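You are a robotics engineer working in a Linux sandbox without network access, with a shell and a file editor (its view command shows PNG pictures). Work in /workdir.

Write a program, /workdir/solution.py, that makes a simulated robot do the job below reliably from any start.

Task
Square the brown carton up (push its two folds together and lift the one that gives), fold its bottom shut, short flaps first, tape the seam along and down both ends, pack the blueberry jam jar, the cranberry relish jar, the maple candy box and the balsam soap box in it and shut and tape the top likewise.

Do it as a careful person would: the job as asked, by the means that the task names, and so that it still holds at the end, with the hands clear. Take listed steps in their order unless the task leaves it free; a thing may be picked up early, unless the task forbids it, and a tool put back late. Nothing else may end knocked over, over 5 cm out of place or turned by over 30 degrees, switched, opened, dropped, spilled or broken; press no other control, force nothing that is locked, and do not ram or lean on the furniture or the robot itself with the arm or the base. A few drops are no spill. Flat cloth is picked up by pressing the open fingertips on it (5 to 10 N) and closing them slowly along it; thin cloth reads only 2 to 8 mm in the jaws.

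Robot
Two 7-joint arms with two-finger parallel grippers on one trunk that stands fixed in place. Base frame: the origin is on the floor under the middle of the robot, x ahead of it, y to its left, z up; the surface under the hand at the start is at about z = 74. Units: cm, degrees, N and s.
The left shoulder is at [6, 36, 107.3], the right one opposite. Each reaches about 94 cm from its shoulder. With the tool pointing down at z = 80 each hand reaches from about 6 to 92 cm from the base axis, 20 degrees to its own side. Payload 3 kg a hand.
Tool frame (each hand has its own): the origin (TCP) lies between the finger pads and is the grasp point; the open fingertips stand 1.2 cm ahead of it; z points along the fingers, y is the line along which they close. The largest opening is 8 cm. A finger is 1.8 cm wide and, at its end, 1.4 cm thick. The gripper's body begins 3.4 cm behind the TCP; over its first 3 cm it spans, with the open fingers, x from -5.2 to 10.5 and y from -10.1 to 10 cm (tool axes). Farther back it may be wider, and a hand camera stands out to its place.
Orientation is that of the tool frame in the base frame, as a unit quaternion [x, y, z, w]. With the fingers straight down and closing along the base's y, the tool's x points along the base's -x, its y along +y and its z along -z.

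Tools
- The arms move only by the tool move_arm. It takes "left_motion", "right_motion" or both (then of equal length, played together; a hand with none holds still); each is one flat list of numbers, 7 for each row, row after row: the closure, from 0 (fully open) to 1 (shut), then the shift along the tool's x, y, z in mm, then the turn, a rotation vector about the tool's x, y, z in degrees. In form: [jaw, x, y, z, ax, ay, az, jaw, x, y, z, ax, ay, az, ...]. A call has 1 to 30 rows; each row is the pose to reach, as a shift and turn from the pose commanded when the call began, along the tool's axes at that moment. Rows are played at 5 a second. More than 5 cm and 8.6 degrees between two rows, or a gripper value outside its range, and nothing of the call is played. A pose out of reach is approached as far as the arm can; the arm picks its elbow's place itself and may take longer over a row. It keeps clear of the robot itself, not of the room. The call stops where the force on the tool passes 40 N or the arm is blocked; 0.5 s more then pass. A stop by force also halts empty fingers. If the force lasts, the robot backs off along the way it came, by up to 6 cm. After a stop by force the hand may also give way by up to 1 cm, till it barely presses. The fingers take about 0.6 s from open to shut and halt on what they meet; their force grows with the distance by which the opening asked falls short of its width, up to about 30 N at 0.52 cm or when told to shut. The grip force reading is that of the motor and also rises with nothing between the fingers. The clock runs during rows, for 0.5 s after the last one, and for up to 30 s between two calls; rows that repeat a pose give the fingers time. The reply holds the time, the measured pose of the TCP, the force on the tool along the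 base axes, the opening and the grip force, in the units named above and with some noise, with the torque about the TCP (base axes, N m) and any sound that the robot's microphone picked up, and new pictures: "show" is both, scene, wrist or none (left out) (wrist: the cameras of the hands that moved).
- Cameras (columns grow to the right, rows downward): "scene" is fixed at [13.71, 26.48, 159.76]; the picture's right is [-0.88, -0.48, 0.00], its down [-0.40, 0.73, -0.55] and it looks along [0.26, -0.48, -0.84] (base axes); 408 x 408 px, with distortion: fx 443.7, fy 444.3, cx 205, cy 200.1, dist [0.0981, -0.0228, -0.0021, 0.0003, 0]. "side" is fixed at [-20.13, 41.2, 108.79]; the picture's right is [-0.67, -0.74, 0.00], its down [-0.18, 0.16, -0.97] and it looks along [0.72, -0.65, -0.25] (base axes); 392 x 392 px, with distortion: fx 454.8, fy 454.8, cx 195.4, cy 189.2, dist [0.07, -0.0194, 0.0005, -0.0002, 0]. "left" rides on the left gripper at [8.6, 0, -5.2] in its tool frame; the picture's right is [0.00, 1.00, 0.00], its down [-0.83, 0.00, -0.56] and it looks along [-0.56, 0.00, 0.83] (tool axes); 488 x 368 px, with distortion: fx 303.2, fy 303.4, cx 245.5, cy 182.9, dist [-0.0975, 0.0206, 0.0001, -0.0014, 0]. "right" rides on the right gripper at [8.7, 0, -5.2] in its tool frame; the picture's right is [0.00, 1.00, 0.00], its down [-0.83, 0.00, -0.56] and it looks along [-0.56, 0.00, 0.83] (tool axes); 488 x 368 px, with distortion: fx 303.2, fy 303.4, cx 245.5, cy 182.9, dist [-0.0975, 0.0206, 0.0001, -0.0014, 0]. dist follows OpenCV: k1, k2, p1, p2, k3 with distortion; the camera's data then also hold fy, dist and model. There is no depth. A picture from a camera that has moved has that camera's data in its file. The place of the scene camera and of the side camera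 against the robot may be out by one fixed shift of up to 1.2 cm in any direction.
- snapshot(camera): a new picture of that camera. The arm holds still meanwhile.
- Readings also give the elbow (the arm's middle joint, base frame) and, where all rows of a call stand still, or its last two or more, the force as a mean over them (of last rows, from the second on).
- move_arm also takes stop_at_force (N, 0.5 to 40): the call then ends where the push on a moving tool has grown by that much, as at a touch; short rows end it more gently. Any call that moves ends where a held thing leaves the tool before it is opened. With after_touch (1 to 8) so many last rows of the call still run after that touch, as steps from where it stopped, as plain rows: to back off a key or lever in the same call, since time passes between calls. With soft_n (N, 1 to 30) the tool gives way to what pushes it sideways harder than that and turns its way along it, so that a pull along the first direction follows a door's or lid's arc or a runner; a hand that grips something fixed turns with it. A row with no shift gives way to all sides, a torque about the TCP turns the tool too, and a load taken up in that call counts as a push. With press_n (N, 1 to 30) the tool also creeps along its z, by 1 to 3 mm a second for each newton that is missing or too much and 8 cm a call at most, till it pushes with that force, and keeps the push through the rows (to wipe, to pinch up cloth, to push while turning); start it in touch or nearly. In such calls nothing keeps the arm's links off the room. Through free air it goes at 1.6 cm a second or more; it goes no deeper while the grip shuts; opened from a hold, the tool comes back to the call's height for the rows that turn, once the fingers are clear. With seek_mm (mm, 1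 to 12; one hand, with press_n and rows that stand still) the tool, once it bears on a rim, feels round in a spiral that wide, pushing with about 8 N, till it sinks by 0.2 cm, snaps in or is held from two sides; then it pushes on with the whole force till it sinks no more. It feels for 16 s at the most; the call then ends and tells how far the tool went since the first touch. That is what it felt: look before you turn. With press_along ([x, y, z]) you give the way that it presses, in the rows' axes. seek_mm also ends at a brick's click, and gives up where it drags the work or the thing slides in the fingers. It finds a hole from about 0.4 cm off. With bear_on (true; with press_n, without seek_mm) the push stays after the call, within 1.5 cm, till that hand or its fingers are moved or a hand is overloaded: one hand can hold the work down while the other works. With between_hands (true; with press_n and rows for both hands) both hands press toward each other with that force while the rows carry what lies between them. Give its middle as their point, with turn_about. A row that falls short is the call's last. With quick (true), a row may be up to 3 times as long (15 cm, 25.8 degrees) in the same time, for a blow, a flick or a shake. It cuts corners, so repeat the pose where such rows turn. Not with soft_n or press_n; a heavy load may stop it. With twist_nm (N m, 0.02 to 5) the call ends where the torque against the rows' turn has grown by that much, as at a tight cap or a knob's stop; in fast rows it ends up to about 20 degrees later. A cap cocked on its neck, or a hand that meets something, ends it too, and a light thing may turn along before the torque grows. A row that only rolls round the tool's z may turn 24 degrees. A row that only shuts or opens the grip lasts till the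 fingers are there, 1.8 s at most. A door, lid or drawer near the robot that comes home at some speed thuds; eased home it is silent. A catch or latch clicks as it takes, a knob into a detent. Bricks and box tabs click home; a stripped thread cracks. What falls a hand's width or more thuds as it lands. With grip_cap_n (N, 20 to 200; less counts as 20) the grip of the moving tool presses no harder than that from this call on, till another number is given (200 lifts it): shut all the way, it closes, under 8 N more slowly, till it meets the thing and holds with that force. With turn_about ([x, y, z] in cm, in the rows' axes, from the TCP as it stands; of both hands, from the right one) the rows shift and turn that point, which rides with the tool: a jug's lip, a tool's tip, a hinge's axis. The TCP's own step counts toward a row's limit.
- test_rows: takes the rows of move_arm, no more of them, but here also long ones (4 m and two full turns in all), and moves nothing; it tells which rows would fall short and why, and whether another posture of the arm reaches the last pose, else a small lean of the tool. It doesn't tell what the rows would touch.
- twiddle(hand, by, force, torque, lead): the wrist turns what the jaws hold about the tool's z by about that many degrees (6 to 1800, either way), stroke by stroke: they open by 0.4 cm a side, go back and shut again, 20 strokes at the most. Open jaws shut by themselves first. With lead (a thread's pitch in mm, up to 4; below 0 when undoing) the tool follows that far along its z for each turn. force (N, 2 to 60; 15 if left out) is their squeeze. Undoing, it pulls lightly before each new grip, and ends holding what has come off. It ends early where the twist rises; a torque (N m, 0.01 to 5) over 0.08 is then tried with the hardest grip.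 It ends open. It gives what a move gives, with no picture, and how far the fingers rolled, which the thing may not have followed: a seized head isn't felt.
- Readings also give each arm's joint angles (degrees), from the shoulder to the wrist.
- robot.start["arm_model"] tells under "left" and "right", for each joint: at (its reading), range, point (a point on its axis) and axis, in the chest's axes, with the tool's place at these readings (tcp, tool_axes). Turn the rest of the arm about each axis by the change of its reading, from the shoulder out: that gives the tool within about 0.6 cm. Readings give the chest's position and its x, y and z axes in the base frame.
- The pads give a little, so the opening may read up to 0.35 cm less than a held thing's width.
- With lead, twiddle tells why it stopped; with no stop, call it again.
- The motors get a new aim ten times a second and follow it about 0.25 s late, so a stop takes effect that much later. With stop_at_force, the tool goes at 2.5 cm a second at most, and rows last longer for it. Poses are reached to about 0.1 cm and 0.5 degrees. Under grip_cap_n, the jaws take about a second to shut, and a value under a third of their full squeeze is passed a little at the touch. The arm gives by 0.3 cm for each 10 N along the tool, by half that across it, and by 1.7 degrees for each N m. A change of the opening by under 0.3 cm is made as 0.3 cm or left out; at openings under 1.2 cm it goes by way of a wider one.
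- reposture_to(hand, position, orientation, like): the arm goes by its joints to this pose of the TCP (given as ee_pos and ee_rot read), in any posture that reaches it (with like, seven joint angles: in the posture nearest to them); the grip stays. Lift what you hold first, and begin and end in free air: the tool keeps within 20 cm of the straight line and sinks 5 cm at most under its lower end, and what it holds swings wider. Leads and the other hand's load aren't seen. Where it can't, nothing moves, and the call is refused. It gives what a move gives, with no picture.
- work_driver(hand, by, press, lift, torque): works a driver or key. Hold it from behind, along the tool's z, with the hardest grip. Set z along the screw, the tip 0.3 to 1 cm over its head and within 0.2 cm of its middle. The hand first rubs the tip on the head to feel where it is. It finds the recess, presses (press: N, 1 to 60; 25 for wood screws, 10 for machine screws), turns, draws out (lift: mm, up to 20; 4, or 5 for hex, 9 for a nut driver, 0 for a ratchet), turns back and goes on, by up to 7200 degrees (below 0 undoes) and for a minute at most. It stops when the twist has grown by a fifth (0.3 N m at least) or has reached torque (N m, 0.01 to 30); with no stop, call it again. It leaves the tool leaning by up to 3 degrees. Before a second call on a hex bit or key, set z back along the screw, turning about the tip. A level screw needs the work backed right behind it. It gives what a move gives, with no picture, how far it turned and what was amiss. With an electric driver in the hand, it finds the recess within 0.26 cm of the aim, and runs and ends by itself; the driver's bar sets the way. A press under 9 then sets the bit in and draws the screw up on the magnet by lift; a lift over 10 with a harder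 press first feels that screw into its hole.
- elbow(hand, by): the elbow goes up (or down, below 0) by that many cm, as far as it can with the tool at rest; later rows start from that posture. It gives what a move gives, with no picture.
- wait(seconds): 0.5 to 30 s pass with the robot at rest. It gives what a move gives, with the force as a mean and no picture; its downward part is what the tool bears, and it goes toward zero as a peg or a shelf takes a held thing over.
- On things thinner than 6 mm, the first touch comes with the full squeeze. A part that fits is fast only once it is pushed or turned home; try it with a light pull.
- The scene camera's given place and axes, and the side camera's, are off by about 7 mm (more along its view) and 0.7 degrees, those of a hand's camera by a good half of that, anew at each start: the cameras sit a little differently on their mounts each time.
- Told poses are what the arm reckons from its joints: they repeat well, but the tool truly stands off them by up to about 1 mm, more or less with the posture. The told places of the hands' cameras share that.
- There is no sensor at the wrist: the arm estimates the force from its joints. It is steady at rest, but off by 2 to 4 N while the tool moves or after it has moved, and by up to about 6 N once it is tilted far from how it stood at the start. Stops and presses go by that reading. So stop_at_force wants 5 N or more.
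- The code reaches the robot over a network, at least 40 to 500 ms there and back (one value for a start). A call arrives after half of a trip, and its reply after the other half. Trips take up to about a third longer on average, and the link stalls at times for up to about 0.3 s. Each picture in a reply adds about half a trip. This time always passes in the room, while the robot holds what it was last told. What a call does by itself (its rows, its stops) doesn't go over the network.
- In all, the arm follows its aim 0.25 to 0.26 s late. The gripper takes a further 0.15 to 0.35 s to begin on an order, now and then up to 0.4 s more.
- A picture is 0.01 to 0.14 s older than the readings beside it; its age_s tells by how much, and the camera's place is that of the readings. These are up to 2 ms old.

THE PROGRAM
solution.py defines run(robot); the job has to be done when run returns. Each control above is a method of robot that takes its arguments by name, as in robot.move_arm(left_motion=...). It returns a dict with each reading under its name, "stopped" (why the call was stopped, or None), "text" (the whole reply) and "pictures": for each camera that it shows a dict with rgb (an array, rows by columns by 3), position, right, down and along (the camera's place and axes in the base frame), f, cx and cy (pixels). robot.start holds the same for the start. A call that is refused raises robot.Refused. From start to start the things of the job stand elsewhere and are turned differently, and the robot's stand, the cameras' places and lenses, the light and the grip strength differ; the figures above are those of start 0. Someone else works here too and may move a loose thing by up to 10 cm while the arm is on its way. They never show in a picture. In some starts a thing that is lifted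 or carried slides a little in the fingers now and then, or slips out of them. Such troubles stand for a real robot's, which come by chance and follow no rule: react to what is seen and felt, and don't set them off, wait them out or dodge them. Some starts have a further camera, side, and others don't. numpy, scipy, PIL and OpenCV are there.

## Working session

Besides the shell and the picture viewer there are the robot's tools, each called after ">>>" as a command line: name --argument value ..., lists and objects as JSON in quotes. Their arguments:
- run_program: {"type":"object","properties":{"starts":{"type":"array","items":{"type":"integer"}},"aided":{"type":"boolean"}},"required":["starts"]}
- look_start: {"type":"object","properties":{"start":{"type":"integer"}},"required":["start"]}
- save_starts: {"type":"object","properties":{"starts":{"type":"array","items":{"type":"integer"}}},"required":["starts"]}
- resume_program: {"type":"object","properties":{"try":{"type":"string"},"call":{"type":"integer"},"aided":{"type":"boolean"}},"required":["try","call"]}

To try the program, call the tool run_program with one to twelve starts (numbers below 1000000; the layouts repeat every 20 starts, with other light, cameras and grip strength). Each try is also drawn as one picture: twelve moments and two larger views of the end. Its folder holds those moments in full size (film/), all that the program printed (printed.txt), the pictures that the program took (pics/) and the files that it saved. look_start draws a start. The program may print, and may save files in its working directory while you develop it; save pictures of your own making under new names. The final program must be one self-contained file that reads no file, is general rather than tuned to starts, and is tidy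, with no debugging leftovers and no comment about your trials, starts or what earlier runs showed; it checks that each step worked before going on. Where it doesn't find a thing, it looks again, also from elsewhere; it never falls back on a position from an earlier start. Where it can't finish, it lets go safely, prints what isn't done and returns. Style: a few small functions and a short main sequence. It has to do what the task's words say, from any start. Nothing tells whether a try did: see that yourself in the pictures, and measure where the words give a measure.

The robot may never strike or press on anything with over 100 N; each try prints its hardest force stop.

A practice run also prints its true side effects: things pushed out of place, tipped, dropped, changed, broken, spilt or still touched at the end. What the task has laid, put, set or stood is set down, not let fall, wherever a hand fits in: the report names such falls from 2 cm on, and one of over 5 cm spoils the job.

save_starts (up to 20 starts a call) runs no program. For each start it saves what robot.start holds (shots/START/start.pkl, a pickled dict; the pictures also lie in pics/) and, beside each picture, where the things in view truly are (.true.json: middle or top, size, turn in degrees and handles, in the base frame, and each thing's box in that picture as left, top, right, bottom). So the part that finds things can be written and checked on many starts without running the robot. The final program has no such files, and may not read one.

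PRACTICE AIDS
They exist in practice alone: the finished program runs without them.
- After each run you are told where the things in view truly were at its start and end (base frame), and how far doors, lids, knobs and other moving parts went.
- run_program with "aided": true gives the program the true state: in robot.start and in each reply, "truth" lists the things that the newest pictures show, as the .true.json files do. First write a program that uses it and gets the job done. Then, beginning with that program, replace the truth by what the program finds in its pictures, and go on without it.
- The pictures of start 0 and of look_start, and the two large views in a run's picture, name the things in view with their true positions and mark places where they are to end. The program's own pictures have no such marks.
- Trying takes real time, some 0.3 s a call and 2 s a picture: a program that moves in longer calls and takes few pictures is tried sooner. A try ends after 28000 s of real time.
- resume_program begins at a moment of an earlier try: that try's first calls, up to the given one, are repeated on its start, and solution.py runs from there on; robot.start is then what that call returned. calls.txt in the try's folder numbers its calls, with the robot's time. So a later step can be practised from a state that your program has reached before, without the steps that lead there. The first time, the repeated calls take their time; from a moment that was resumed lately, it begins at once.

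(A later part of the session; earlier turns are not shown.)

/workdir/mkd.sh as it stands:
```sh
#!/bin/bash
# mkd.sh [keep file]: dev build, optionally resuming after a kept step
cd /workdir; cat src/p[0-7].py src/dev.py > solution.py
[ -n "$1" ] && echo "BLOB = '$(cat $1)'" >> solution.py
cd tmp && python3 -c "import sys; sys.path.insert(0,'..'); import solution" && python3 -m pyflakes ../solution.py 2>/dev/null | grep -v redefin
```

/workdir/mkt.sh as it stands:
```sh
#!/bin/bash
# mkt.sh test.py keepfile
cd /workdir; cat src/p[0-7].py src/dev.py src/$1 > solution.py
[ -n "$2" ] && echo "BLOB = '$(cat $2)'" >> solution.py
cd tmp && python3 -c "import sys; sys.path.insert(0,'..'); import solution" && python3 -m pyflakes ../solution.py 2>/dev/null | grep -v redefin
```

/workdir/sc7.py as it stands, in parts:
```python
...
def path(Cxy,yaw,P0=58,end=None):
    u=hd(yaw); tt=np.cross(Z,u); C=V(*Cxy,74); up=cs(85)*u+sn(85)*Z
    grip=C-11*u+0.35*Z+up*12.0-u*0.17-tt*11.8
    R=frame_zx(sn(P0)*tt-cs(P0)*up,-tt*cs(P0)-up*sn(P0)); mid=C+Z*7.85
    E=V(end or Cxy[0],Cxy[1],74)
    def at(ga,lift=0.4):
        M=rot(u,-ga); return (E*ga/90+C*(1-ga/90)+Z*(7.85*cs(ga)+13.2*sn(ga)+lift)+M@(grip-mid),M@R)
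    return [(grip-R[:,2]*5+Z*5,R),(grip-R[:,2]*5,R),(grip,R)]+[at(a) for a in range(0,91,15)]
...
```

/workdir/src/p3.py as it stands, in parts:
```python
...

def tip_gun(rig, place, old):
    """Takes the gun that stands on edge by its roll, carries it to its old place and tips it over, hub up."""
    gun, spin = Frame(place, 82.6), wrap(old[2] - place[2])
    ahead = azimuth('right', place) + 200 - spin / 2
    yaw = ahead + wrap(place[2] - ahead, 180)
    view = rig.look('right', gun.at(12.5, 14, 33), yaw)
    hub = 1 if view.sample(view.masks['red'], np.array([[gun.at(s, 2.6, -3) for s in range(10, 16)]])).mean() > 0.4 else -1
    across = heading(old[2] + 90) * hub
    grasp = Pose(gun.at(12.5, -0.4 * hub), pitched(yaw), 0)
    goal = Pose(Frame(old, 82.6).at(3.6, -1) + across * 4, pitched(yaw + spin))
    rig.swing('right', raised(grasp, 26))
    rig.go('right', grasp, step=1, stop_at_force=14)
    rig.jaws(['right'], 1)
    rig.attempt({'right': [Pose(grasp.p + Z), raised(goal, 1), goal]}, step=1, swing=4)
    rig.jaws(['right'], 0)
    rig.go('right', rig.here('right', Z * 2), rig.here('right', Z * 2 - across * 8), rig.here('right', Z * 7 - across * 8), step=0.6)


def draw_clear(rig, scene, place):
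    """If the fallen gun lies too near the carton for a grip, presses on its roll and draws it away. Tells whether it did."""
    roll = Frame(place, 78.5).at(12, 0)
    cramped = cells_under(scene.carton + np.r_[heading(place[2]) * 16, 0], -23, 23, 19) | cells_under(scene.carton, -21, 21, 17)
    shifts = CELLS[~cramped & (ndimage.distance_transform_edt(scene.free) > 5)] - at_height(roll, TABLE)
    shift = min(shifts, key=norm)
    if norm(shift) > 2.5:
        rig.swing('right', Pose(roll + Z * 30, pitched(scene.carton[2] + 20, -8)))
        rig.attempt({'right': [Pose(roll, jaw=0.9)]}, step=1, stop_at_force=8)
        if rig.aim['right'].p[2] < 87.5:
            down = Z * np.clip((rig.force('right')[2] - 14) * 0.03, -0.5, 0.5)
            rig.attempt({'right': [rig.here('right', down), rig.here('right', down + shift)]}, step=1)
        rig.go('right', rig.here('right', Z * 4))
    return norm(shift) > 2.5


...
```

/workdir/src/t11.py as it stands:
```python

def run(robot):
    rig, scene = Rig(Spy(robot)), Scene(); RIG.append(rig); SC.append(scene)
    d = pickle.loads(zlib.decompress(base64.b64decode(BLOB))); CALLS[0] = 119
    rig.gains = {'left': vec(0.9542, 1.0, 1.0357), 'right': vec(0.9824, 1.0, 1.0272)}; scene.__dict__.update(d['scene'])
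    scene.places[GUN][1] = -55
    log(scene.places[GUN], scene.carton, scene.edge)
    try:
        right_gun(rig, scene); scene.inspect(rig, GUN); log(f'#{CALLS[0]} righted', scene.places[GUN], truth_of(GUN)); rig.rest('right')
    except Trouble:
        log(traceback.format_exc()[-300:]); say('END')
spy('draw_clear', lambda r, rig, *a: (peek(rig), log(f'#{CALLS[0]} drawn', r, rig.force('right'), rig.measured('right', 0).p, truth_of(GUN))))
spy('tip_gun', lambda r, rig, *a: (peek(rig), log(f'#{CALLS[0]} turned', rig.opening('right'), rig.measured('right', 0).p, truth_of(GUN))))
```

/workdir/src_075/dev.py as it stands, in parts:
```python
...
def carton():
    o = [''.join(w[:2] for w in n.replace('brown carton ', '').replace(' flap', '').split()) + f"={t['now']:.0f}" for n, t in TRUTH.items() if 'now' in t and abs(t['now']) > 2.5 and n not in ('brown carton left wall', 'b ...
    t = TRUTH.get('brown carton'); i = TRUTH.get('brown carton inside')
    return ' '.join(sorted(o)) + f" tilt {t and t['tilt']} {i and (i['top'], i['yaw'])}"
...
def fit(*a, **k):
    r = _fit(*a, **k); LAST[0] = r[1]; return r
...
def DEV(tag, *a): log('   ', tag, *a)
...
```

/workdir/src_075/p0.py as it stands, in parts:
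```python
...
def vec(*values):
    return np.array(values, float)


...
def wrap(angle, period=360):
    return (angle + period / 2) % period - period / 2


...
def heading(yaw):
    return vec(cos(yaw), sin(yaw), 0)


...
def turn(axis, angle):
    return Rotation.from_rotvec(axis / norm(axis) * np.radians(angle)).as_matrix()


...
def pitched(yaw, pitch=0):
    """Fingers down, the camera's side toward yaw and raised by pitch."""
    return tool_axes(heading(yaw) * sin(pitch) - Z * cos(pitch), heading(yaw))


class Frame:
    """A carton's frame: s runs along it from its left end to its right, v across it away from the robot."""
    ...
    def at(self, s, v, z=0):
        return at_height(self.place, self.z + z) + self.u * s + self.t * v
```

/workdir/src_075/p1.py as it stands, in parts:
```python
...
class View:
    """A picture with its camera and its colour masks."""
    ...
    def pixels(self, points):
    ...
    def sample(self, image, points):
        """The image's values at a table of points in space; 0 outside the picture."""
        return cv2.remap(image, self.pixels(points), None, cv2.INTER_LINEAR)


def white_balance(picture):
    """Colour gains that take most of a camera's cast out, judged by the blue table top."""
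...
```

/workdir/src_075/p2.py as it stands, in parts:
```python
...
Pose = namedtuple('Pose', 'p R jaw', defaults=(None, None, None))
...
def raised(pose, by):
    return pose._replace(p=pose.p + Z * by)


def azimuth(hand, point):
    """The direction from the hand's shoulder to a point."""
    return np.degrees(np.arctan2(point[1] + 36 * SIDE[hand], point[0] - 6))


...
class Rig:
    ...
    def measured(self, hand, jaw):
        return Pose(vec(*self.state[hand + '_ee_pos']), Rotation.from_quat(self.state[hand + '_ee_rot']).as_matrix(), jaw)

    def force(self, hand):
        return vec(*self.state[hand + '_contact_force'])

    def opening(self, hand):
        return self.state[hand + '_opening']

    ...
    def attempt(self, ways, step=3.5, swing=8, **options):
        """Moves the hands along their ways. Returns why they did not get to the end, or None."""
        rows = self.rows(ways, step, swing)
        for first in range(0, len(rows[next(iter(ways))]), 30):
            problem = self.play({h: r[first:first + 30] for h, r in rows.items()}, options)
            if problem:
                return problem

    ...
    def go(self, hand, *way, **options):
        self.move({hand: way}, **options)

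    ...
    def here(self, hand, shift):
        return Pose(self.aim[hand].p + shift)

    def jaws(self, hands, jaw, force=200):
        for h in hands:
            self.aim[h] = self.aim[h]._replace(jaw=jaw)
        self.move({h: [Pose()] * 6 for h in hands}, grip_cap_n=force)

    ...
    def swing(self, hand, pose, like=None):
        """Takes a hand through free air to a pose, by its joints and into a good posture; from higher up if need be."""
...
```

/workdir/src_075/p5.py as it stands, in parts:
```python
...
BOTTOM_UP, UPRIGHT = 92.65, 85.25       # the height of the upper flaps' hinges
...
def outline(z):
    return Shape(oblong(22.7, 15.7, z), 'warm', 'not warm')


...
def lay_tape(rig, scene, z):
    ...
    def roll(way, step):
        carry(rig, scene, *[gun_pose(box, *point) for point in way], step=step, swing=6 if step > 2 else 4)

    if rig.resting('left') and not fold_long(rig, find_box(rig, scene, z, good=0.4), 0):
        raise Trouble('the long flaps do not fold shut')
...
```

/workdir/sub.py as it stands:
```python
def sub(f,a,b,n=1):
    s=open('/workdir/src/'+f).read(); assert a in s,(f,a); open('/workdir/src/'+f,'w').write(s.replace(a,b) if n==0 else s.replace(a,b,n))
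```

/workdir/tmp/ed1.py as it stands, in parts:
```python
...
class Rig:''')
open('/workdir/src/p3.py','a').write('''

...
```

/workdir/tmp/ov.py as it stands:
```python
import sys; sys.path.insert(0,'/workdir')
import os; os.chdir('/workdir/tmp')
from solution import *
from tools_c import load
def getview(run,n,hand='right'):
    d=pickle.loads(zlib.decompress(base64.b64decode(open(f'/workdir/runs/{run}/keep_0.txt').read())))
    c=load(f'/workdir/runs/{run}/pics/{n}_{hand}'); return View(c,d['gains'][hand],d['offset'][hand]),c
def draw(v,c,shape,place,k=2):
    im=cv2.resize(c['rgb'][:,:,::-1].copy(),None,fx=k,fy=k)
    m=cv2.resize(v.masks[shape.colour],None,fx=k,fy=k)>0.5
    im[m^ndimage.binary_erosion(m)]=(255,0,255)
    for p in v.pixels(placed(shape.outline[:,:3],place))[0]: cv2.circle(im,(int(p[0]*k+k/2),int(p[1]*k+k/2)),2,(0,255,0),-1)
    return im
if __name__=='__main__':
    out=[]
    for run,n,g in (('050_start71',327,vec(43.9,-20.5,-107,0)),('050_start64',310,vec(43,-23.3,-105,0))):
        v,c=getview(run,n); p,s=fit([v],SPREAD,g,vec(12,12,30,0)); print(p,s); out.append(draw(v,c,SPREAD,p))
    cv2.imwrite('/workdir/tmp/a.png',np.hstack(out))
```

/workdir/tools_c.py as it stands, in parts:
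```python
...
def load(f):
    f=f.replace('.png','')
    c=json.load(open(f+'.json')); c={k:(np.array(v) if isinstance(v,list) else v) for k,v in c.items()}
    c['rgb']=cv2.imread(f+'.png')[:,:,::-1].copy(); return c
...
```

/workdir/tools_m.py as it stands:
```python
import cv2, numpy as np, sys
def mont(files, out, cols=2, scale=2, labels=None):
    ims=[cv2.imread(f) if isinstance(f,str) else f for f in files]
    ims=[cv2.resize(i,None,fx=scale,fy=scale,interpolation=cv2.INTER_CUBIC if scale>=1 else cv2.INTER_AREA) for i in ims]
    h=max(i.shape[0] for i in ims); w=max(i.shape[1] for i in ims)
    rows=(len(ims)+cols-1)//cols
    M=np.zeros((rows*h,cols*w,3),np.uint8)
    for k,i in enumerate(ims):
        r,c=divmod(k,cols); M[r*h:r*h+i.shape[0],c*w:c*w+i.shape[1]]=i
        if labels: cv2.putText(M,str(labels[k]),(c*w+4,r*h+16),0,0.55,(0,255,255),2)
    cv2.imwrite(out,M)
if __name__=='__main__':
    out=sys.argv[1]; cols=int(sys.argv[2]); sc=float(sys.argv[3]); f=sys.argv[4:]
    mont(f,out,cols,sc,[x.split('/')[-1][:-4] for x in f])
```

```bash
cd /workdir; cat runs/077_start211/log.txt | cut -c1-220
```

```text
[ 53.   -55.     9.67   0.  ] [  42.25  -25.12 -111.46    0.11] 26.5
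    gun [ 37.3  -39.91 -49.99   0.  ] False 1.0
#132 turned 8.01 [ 55.96 -51.52  89.55] ([51.6, -53.8, 78.9], 17.0, 90)
    gun [ 43.51 -57.06  18.08   0.  ] False 1.0
  !146 move_arm in ['tip_gun', 'jaws'] stopped in row 1 (right hand): the force on the tool passed its limit at 40 N (the readings are from after the stop)
    gun [ 43.69 -54.28  12.01   0.  ] False 1.0
#162 turned 8.01 [ 57.34 -59.42  89.61] ([53.1, -57.9, 78.9], -3.0, 90)
    gun [ 44.3  -58.2   -2.77   0.  ] False 1.0
#178 turned 8.01 [ 57.32 -59.31  89.55] ([52.5, -57.8, 78.9], -4.0, 90)
    gun [ 43.71 -57.93  -3.05   0.  ] False 1.0
#194 turned 8.01 [ 57.38 -59.25  89.64] ([53.3, -57.8, 78.9], -2.0, 90)
    gun [ 44.53 -58.18  -0.9    0.  ] False 1.0
#210 turned 8.01 [ 57.35 -59.32  89.65] ([53.0, -57.9, 78.9], -5.0, 90)
    gun [ 44.29 -57.84  -4.1    0.  ] False 1.0
#226 turned 8.01 [ 57.34 -59.45  89.69] ([52.5, -58.0, 78.9], -1.0, 90)
scene); scene.inspect(rig, GUN); log(f'#{CALLS[0]} righted', scene.places[GUN], truth_of(GUN)); rig.rest('right')
    ~~~~~~~~~^^^^^^^^^^^^
  File "solution.py", line 731, in right_gun
    raise Trouble(f'the {GUN} cannot be taken up again')
<run_path>.Trouble: the tape gun cannot be taken up again

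#229 END t=560 | l [ 46.  22. 110.] F[-1.  3.  0.] o8.0 [20, -23, -1, 138, 0, 65, 20] | r [ 46. -56. 110.] F[1. 0. 1.] o5.6 [-1, -20, -24, 134, -9, 65, -19]
```

```bash
cd /workdir; python3 - <<'E'
s=open('src/p3.py').read()
a=s.index("def tip_gun("); b=s.index("def draw_clear(")
new='''def tip_gun(rig, place, old):
    """Takes the gun that stands on edge by its roll, carries it to its old place and tips it over, away from the carton."""
    spin = wrap(old[2] - place[2], 180)
    ahead = azimuth('right', place) + 200 - spin / 2
    yaw = ahead + wrap(place[2] - ahead, 180)
    grasp = Pose(Frame(place, 82.6).at(12.5, 0), pitched(yaw), 0)
    goal = Pose(Frame(old, 82.6).at(3.6, 0), turn(heading(old[2]), 45) @ pitched(yaw + spin))
    rig.swing('right', raised(grasp, 26))
    rig.go('right', grasp, step=1, stop_at_force=14)
    rig.jaws(['right'], 1)
    rig.attempt({'right': [Pose(grasp.p + Z * 1.5), Pose(goal.p + Z * 1.5, pitched(yaw + spin)), goal]}, step=1, swing=4)
    rig.jaws(['right'], 0)
    rig.go('right', rig.here('right', rig.aim['right'].R[:, 2] * -7), step=0.6)


'''
open('src/p3.py','w').write(s[:a]+new+s[b:])
E
./mkt.sh t11.py runs/071_start111/keep_3.txt; python3 - <<'E'
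import json,glob
for i in range(20):
    for f in glob.glob(f'/workdir/shots/{i}/pics/*.true.json'):
        d=json.load(open(f)); d=d if isinstance(d,list) else d.get('things',d)
        g=[t for t in d if t['name']=='red tape gun']
        if g: print(i,g[0]['centre'][:2],g[0]['yaw'],end=' | '); break
E
```

```text
1 [47.3, -52.2] 12.0 | 2 [43.6, -54.6] 22.0 | 3 [42.7, -59.9] 25.0 | 8 [48.0, -50.4] 24.0 | 9 [45.2, -37.3] 14.0 | 13 [46.7, -63.8] 19.0 | 18 [44.5, -54.5] 10.0 | 19 [52.5, -60.6] 2.0 | 
```

>>> resume_program --try "075_start211" --call 119 --aided true

```text
start 211: the program ran to its end; ended at 332 s after 22 calls; force stops 0; side effects: none; picture: runs/078_start211/film.png
truly, at the start (base frame, cm): brown carton middle [48.0, -4.0, 74.2], turned -90.0 degrees; blueberry jam jar middle [52.2, 15.1, 76.8], turned 102.0 degrees; brown carton inside top [43.0, -4.0, 81.8], turned -90.0 degrees; cranberry relish jar middle [53.1, 24.0, 76.8], turned -40.0 degrees; maple candy box middle [36.0, 18.7, 75.5], turned 67.0 degrees; balsam soap box middle [43.7, 29.7, 75.5], turned -169.0 degrees; brown carton back top flap middle [57.4, -19.0, 75.1], turned to 0.0 degrees (shut 90.0, open 0.0); brown carton right top flap middle [57.0, -22.5, 74.4], turned to -0.0 degrees (shut 90.0, open 0.0); brown carton front top flap middle [57.4, -4.0, 74.2], turned to 0.0 degrees (shut 90.0, open 0.0); brown carton back wall middle [48.0, -19.0, 75.1], turned to 178.0 degrees (shut 90.0, open 0.0); brown carton left top flap middle [57.0, -0.5, 74.8], turned to 0.0 degrees (shut 90.0, open 0.0); carton leaflet middle [82.0, -11.5, 87.3], turned -90.0 degrees; brown carton right wall middle [48.0, -22.5, 74.4], turned to 2.0 degrees (shut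 90.0, open 0.0); brown carton left wall middle [48.0, -0.5, 74.8], turned to 2.0 degrees (shut 90.0, open 0.0); brown carton back bottom flap middle [38.6, -19.0, 75.1], turned to 0.0 degrees (shut 90.0, open 0.0); brown carton right bottom flap middle [39.0, -22.5, 74.4], turned to -0.0 degrees (shut 90.0, open 0.0)
truly, at the end (base frame, cm): brown carton middle [35.3, -21.8, 87.1], turned -105.0 degrees; blueberry jam jar middle [52.2, 15.1, 76.8], turned 102.0 degrees; brown carton inside top [42.7, -23.7, 92.1], turned -105.0 degrees; cranberry relish jar middle [53.1, 24.0, 76.8], turned -40.0 degrees; maple candy box middle [36.0, 18.7, 75.5], turned 67.0 degrees; balsam soap box middle [43.7, 29.7, 75.5], turned -169.0 degrees; brown carton right bottom flap middle [40.9, -30.9, 92.0], turned to 95.6 degrees (shut 90.0, open 0.0); brown carton right wall middle [39.9, -34.6, 87.1], turned to 89.8 degrees (shut 90.0, open 0.0); red tape gun middle [52.0, -56.7, 76.9], turned -5.0 degrees; brown carton back bottom flap middle [47.2, -24.9, 95.0], turned to 53.3 degrees (shut 90.0, open 0.0); brown carton front bottom flap middle [38.2, -22.6, 95.0], turned to 53.3 degrees (shut 90.0, open 0.0); brown carton back wall middle [50.2, -25.7, 87.1], turned to 90.2 degrees (shut 90.0, open 0.0); brown carton right top flap middle [39.9, -34.6, 78.2], turned to 0.7 degrees (shut 90.0, open 0.0); brown carton left wall middle [45.5, -12.9, 87.1], turned to 89.8 degrees (shut 90.0, open 0.0); brown carton left bottom flap middle [44.6, -16.6, 92.0], turned to 94.3 degrees (shut 90.0, open 0.0); brown carton back top flap middle [50.1, -25.7, 77.8], turned to 0.7 degrees (shut 90.0, open 0.0)
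truly, parts that move: brown carton back top flap turns from 90 (shut) to 0 (open) degrees: 0 at the start, 0 to 0.7 on the way, 0.7 at the end; brown carton right top flap turns from 90 (shut) to 0 (open) degrees: -0 at the start, -0 to 0.7 on the way, 0.7 at the end; brown carton front top flap turns from 90 (shut) to 0 (open) degrees: 0 at the start, 0 to 0.4 on the way, 0.4 at the end; brown carton back wall turns from 90 (shut) to 0 (open) degrees: 178 at the start, 88 to 178 on the way, 90.2 at the end; brown carton left top flap turns from 90 (shut) to 0 (open) degrees: 0 at the start, 0 to 0 on the way, 0 at the end; brown carton right wall turns from 90 (shut) to 0 (open) degrees: 2 at the start, 2 to 92 on the way, 89.8 at the end; brown carton left wall turns from 90 (shut) to 0 (open) degrees: 2 at the start, 2 to 92 on the way, 89.8 at the end; brown carton back bottom flap turns from 90 (shut) to 0 (open) degrees: 0 at the start, 0 to 53.3 on the way, 53.3 at the end
```

```bash
cd /workdir; cat runs/078_start211/log.txt | cut -c1-220
```

```text
[ 53.   -55.     9.67   0.  ] [  42.25  -25.12 -111.46    0.11] 26.5
    gun [ 37.35 -39.89 -49.87   0.  ] False 1.0
#130 turned 8.01 [ 57.36 -59.15  87.61] ([52.0, -56.7, 76.9], -5.0, 0)
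    gun [ 42.44 -58.29  -5.52   0.  ] True 0.55100167
#139 righted [ 51.46 -57.21  -5.16   0.  ] ([52.0, -56.7, 76.9], -5.0, 0)
```

```bash
cd /workdir; cp -r src src_078; python3 - <<'E'
import json,glob
fs=[]
for j in sorted(glob.glob('runs/075_start226/pics/*_right.json')):
    d=json.load(open(j)); n=int(j.split('/')[-1][:3])
    if n>100 and d['position'][2]>108: fs.append(j[:-5]+'.png')
print(len(fs))
import subprocess; subprocess.run(['python3','tools_m.py','tmp/a.png','7','0.42']+fs)
E
grep -c . runs/075_start226/calls.txt; grep wait runs/075_start226/calls.txt | tr '\n' ' '; cat runs/075_start226/printed.txt
```

```text
41
493
53 110.8 s wait 97 234.5 s wait 380 907.9 s wait The carton is packed and taped at its bottom and top.
```

View /workdir/tmp/a.png

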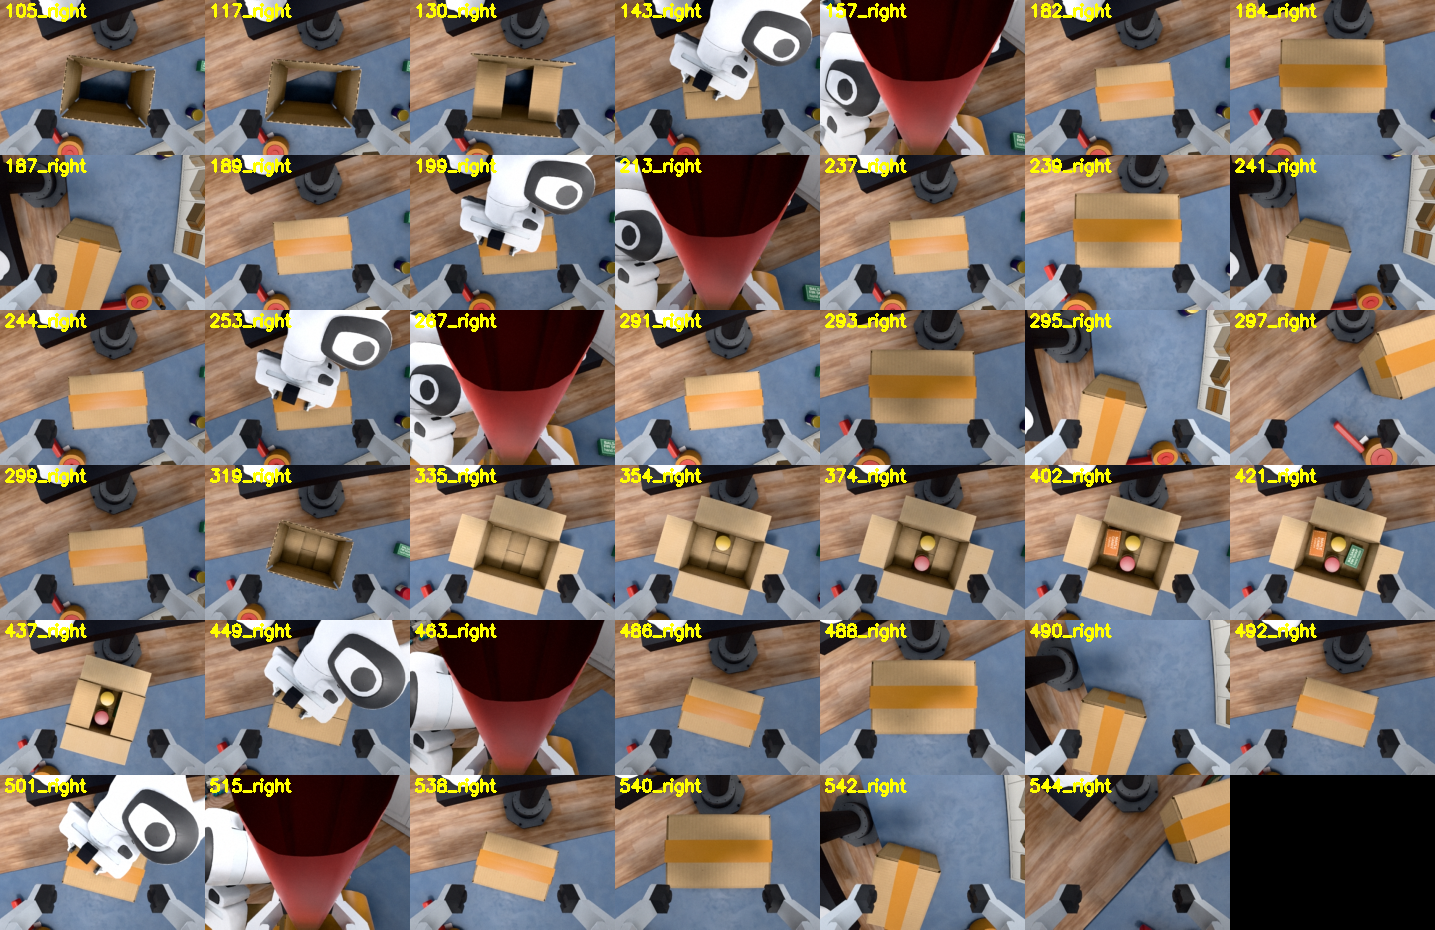

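```bash
cd /workdir; cat > tmp/h2.py <<'E'
from ov import *
import glob
run='/workdir/runs/075_start226/pics/'
g=white_balance(load(sorted(glob.glob(run+'00[1-9]_right.json'))[0][:-5]))
out=[]
for top,n,z in ((182,187,BOTTOM_UP),(237,241,BOTTOM_UP),(291,295,BOTTOM_UP),(486,490,UPRIGHT),(538,542,UPRIGHT),(538,544,UPRIGHT)):
    v=View(load(run+f'{top}_right'),g,np.zeros(3)); p,s=fit([v],outline(z+.35),vec(46,-29,-115,0),vec(12,12,30,0)); box=Frame(p,z)
    c=load(run+f'{n}_right'); v=View(c,g,np.zeros(3)); end=1 if n==544 else -1
    pts=np.array([[box.at(11.35*end,vv,zz) for vv in (-4.5,-.8,.8,4.5)] for zz in (-1.2,-1.9,-2.6,-3.3,-4,-5,-6)])
    sat=v.sample(v.sat,pts); print(n,p,sat[:,1:3].min(1)-sat[:,::3].mean(1))
    m=v.pixels(box.at(11.35*end,0,-2)).astype(int); k=4
    im=cv2.resize(c['rgb'][:,:,::-1].copy(),None,fx=k,fy=k,interpolation=cv2.INTER_CUBIC)
    for q in v.pixels(pts).reshape(-1,2): cv2.circle(im,(int(q[0]*k+k/2),int(q[1]*k+k/2)),1,(0,255,0),-1)
    out.append(im[(m[1]-40)*k:(m[1]+40)*k,(m[0]-55)*k:(m[0]+55)*k])
cv2.imwrite('/workdir/tmp/a.png',np.vstack([np.hstack(out[:3]),np.hstack(out[3:])]))
E
cd tmp; python3 h2.py
```

```text
187 [  47.12  -30.51 -106.19    0.  ] [ 0.19  0.35  0.4   0.33  0.07 -0.01 -0.01]
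241 [  47.3   -30.48 -106.7     0.  ] [0.19 0.37 0.4  0.28 0.05 0.   0.  ]
295 [  47.5   -30.61 -105.97    0.  ] [0.19 0.33 0.38 0.37 0.35 0.35 0.33]
490 [  45.8   -24.64 -117.22    0.  ] [ 0.25  0.06 -0.01 -0.01 -0.01 -0.    0.11]
542 [  45.92  -24.68 -117.31    0.  ] [0.23 0.25 0.35 0.35 0.35 0.33 0.31]
544 [  45.92  -24.68 -117.31    0.  ] [0.47 0.47 0.45 0.47 0.45 0.43 0.45]
```

View /workdir/tmp/a.png

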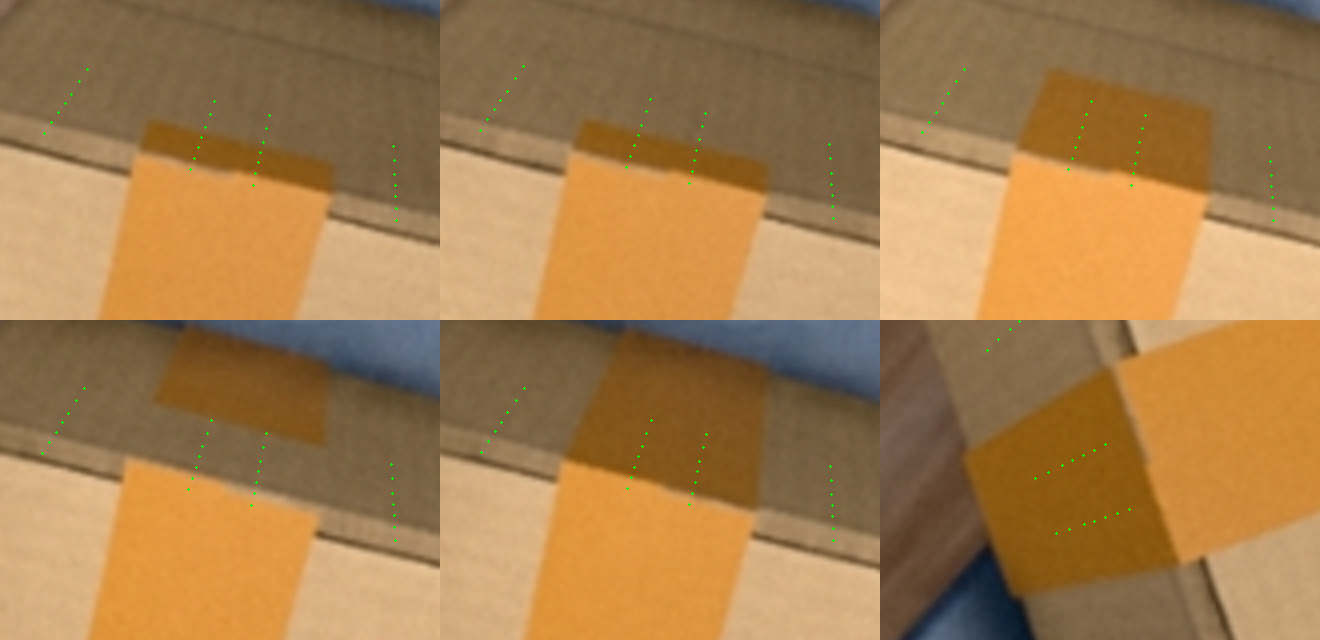

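```bash
cd /workdir; python3 - <<'E'
import sys; sys.path.insert(0,'.')
from sub import sub
sub('p5.py',"""step=step, swing=6 if step > 2 else 4)
""","""step=step, swing=6 if step > 2 else 4)
        DEV('roll', way[-1], rig.opening('right'), rig.state['right_gripper_force'], 'T', round(box.t @ rig.state['right_wrist_torque'], 2), 'F', vec(box.u @ rig.force('right'), rig.force('right')[2]), 'e', vec(box.u, Z) @ (rig.measured('right', 0).p - rig.aim['right'].p))
""")
E
./mkd.sh; echo built
```

```text
built
```

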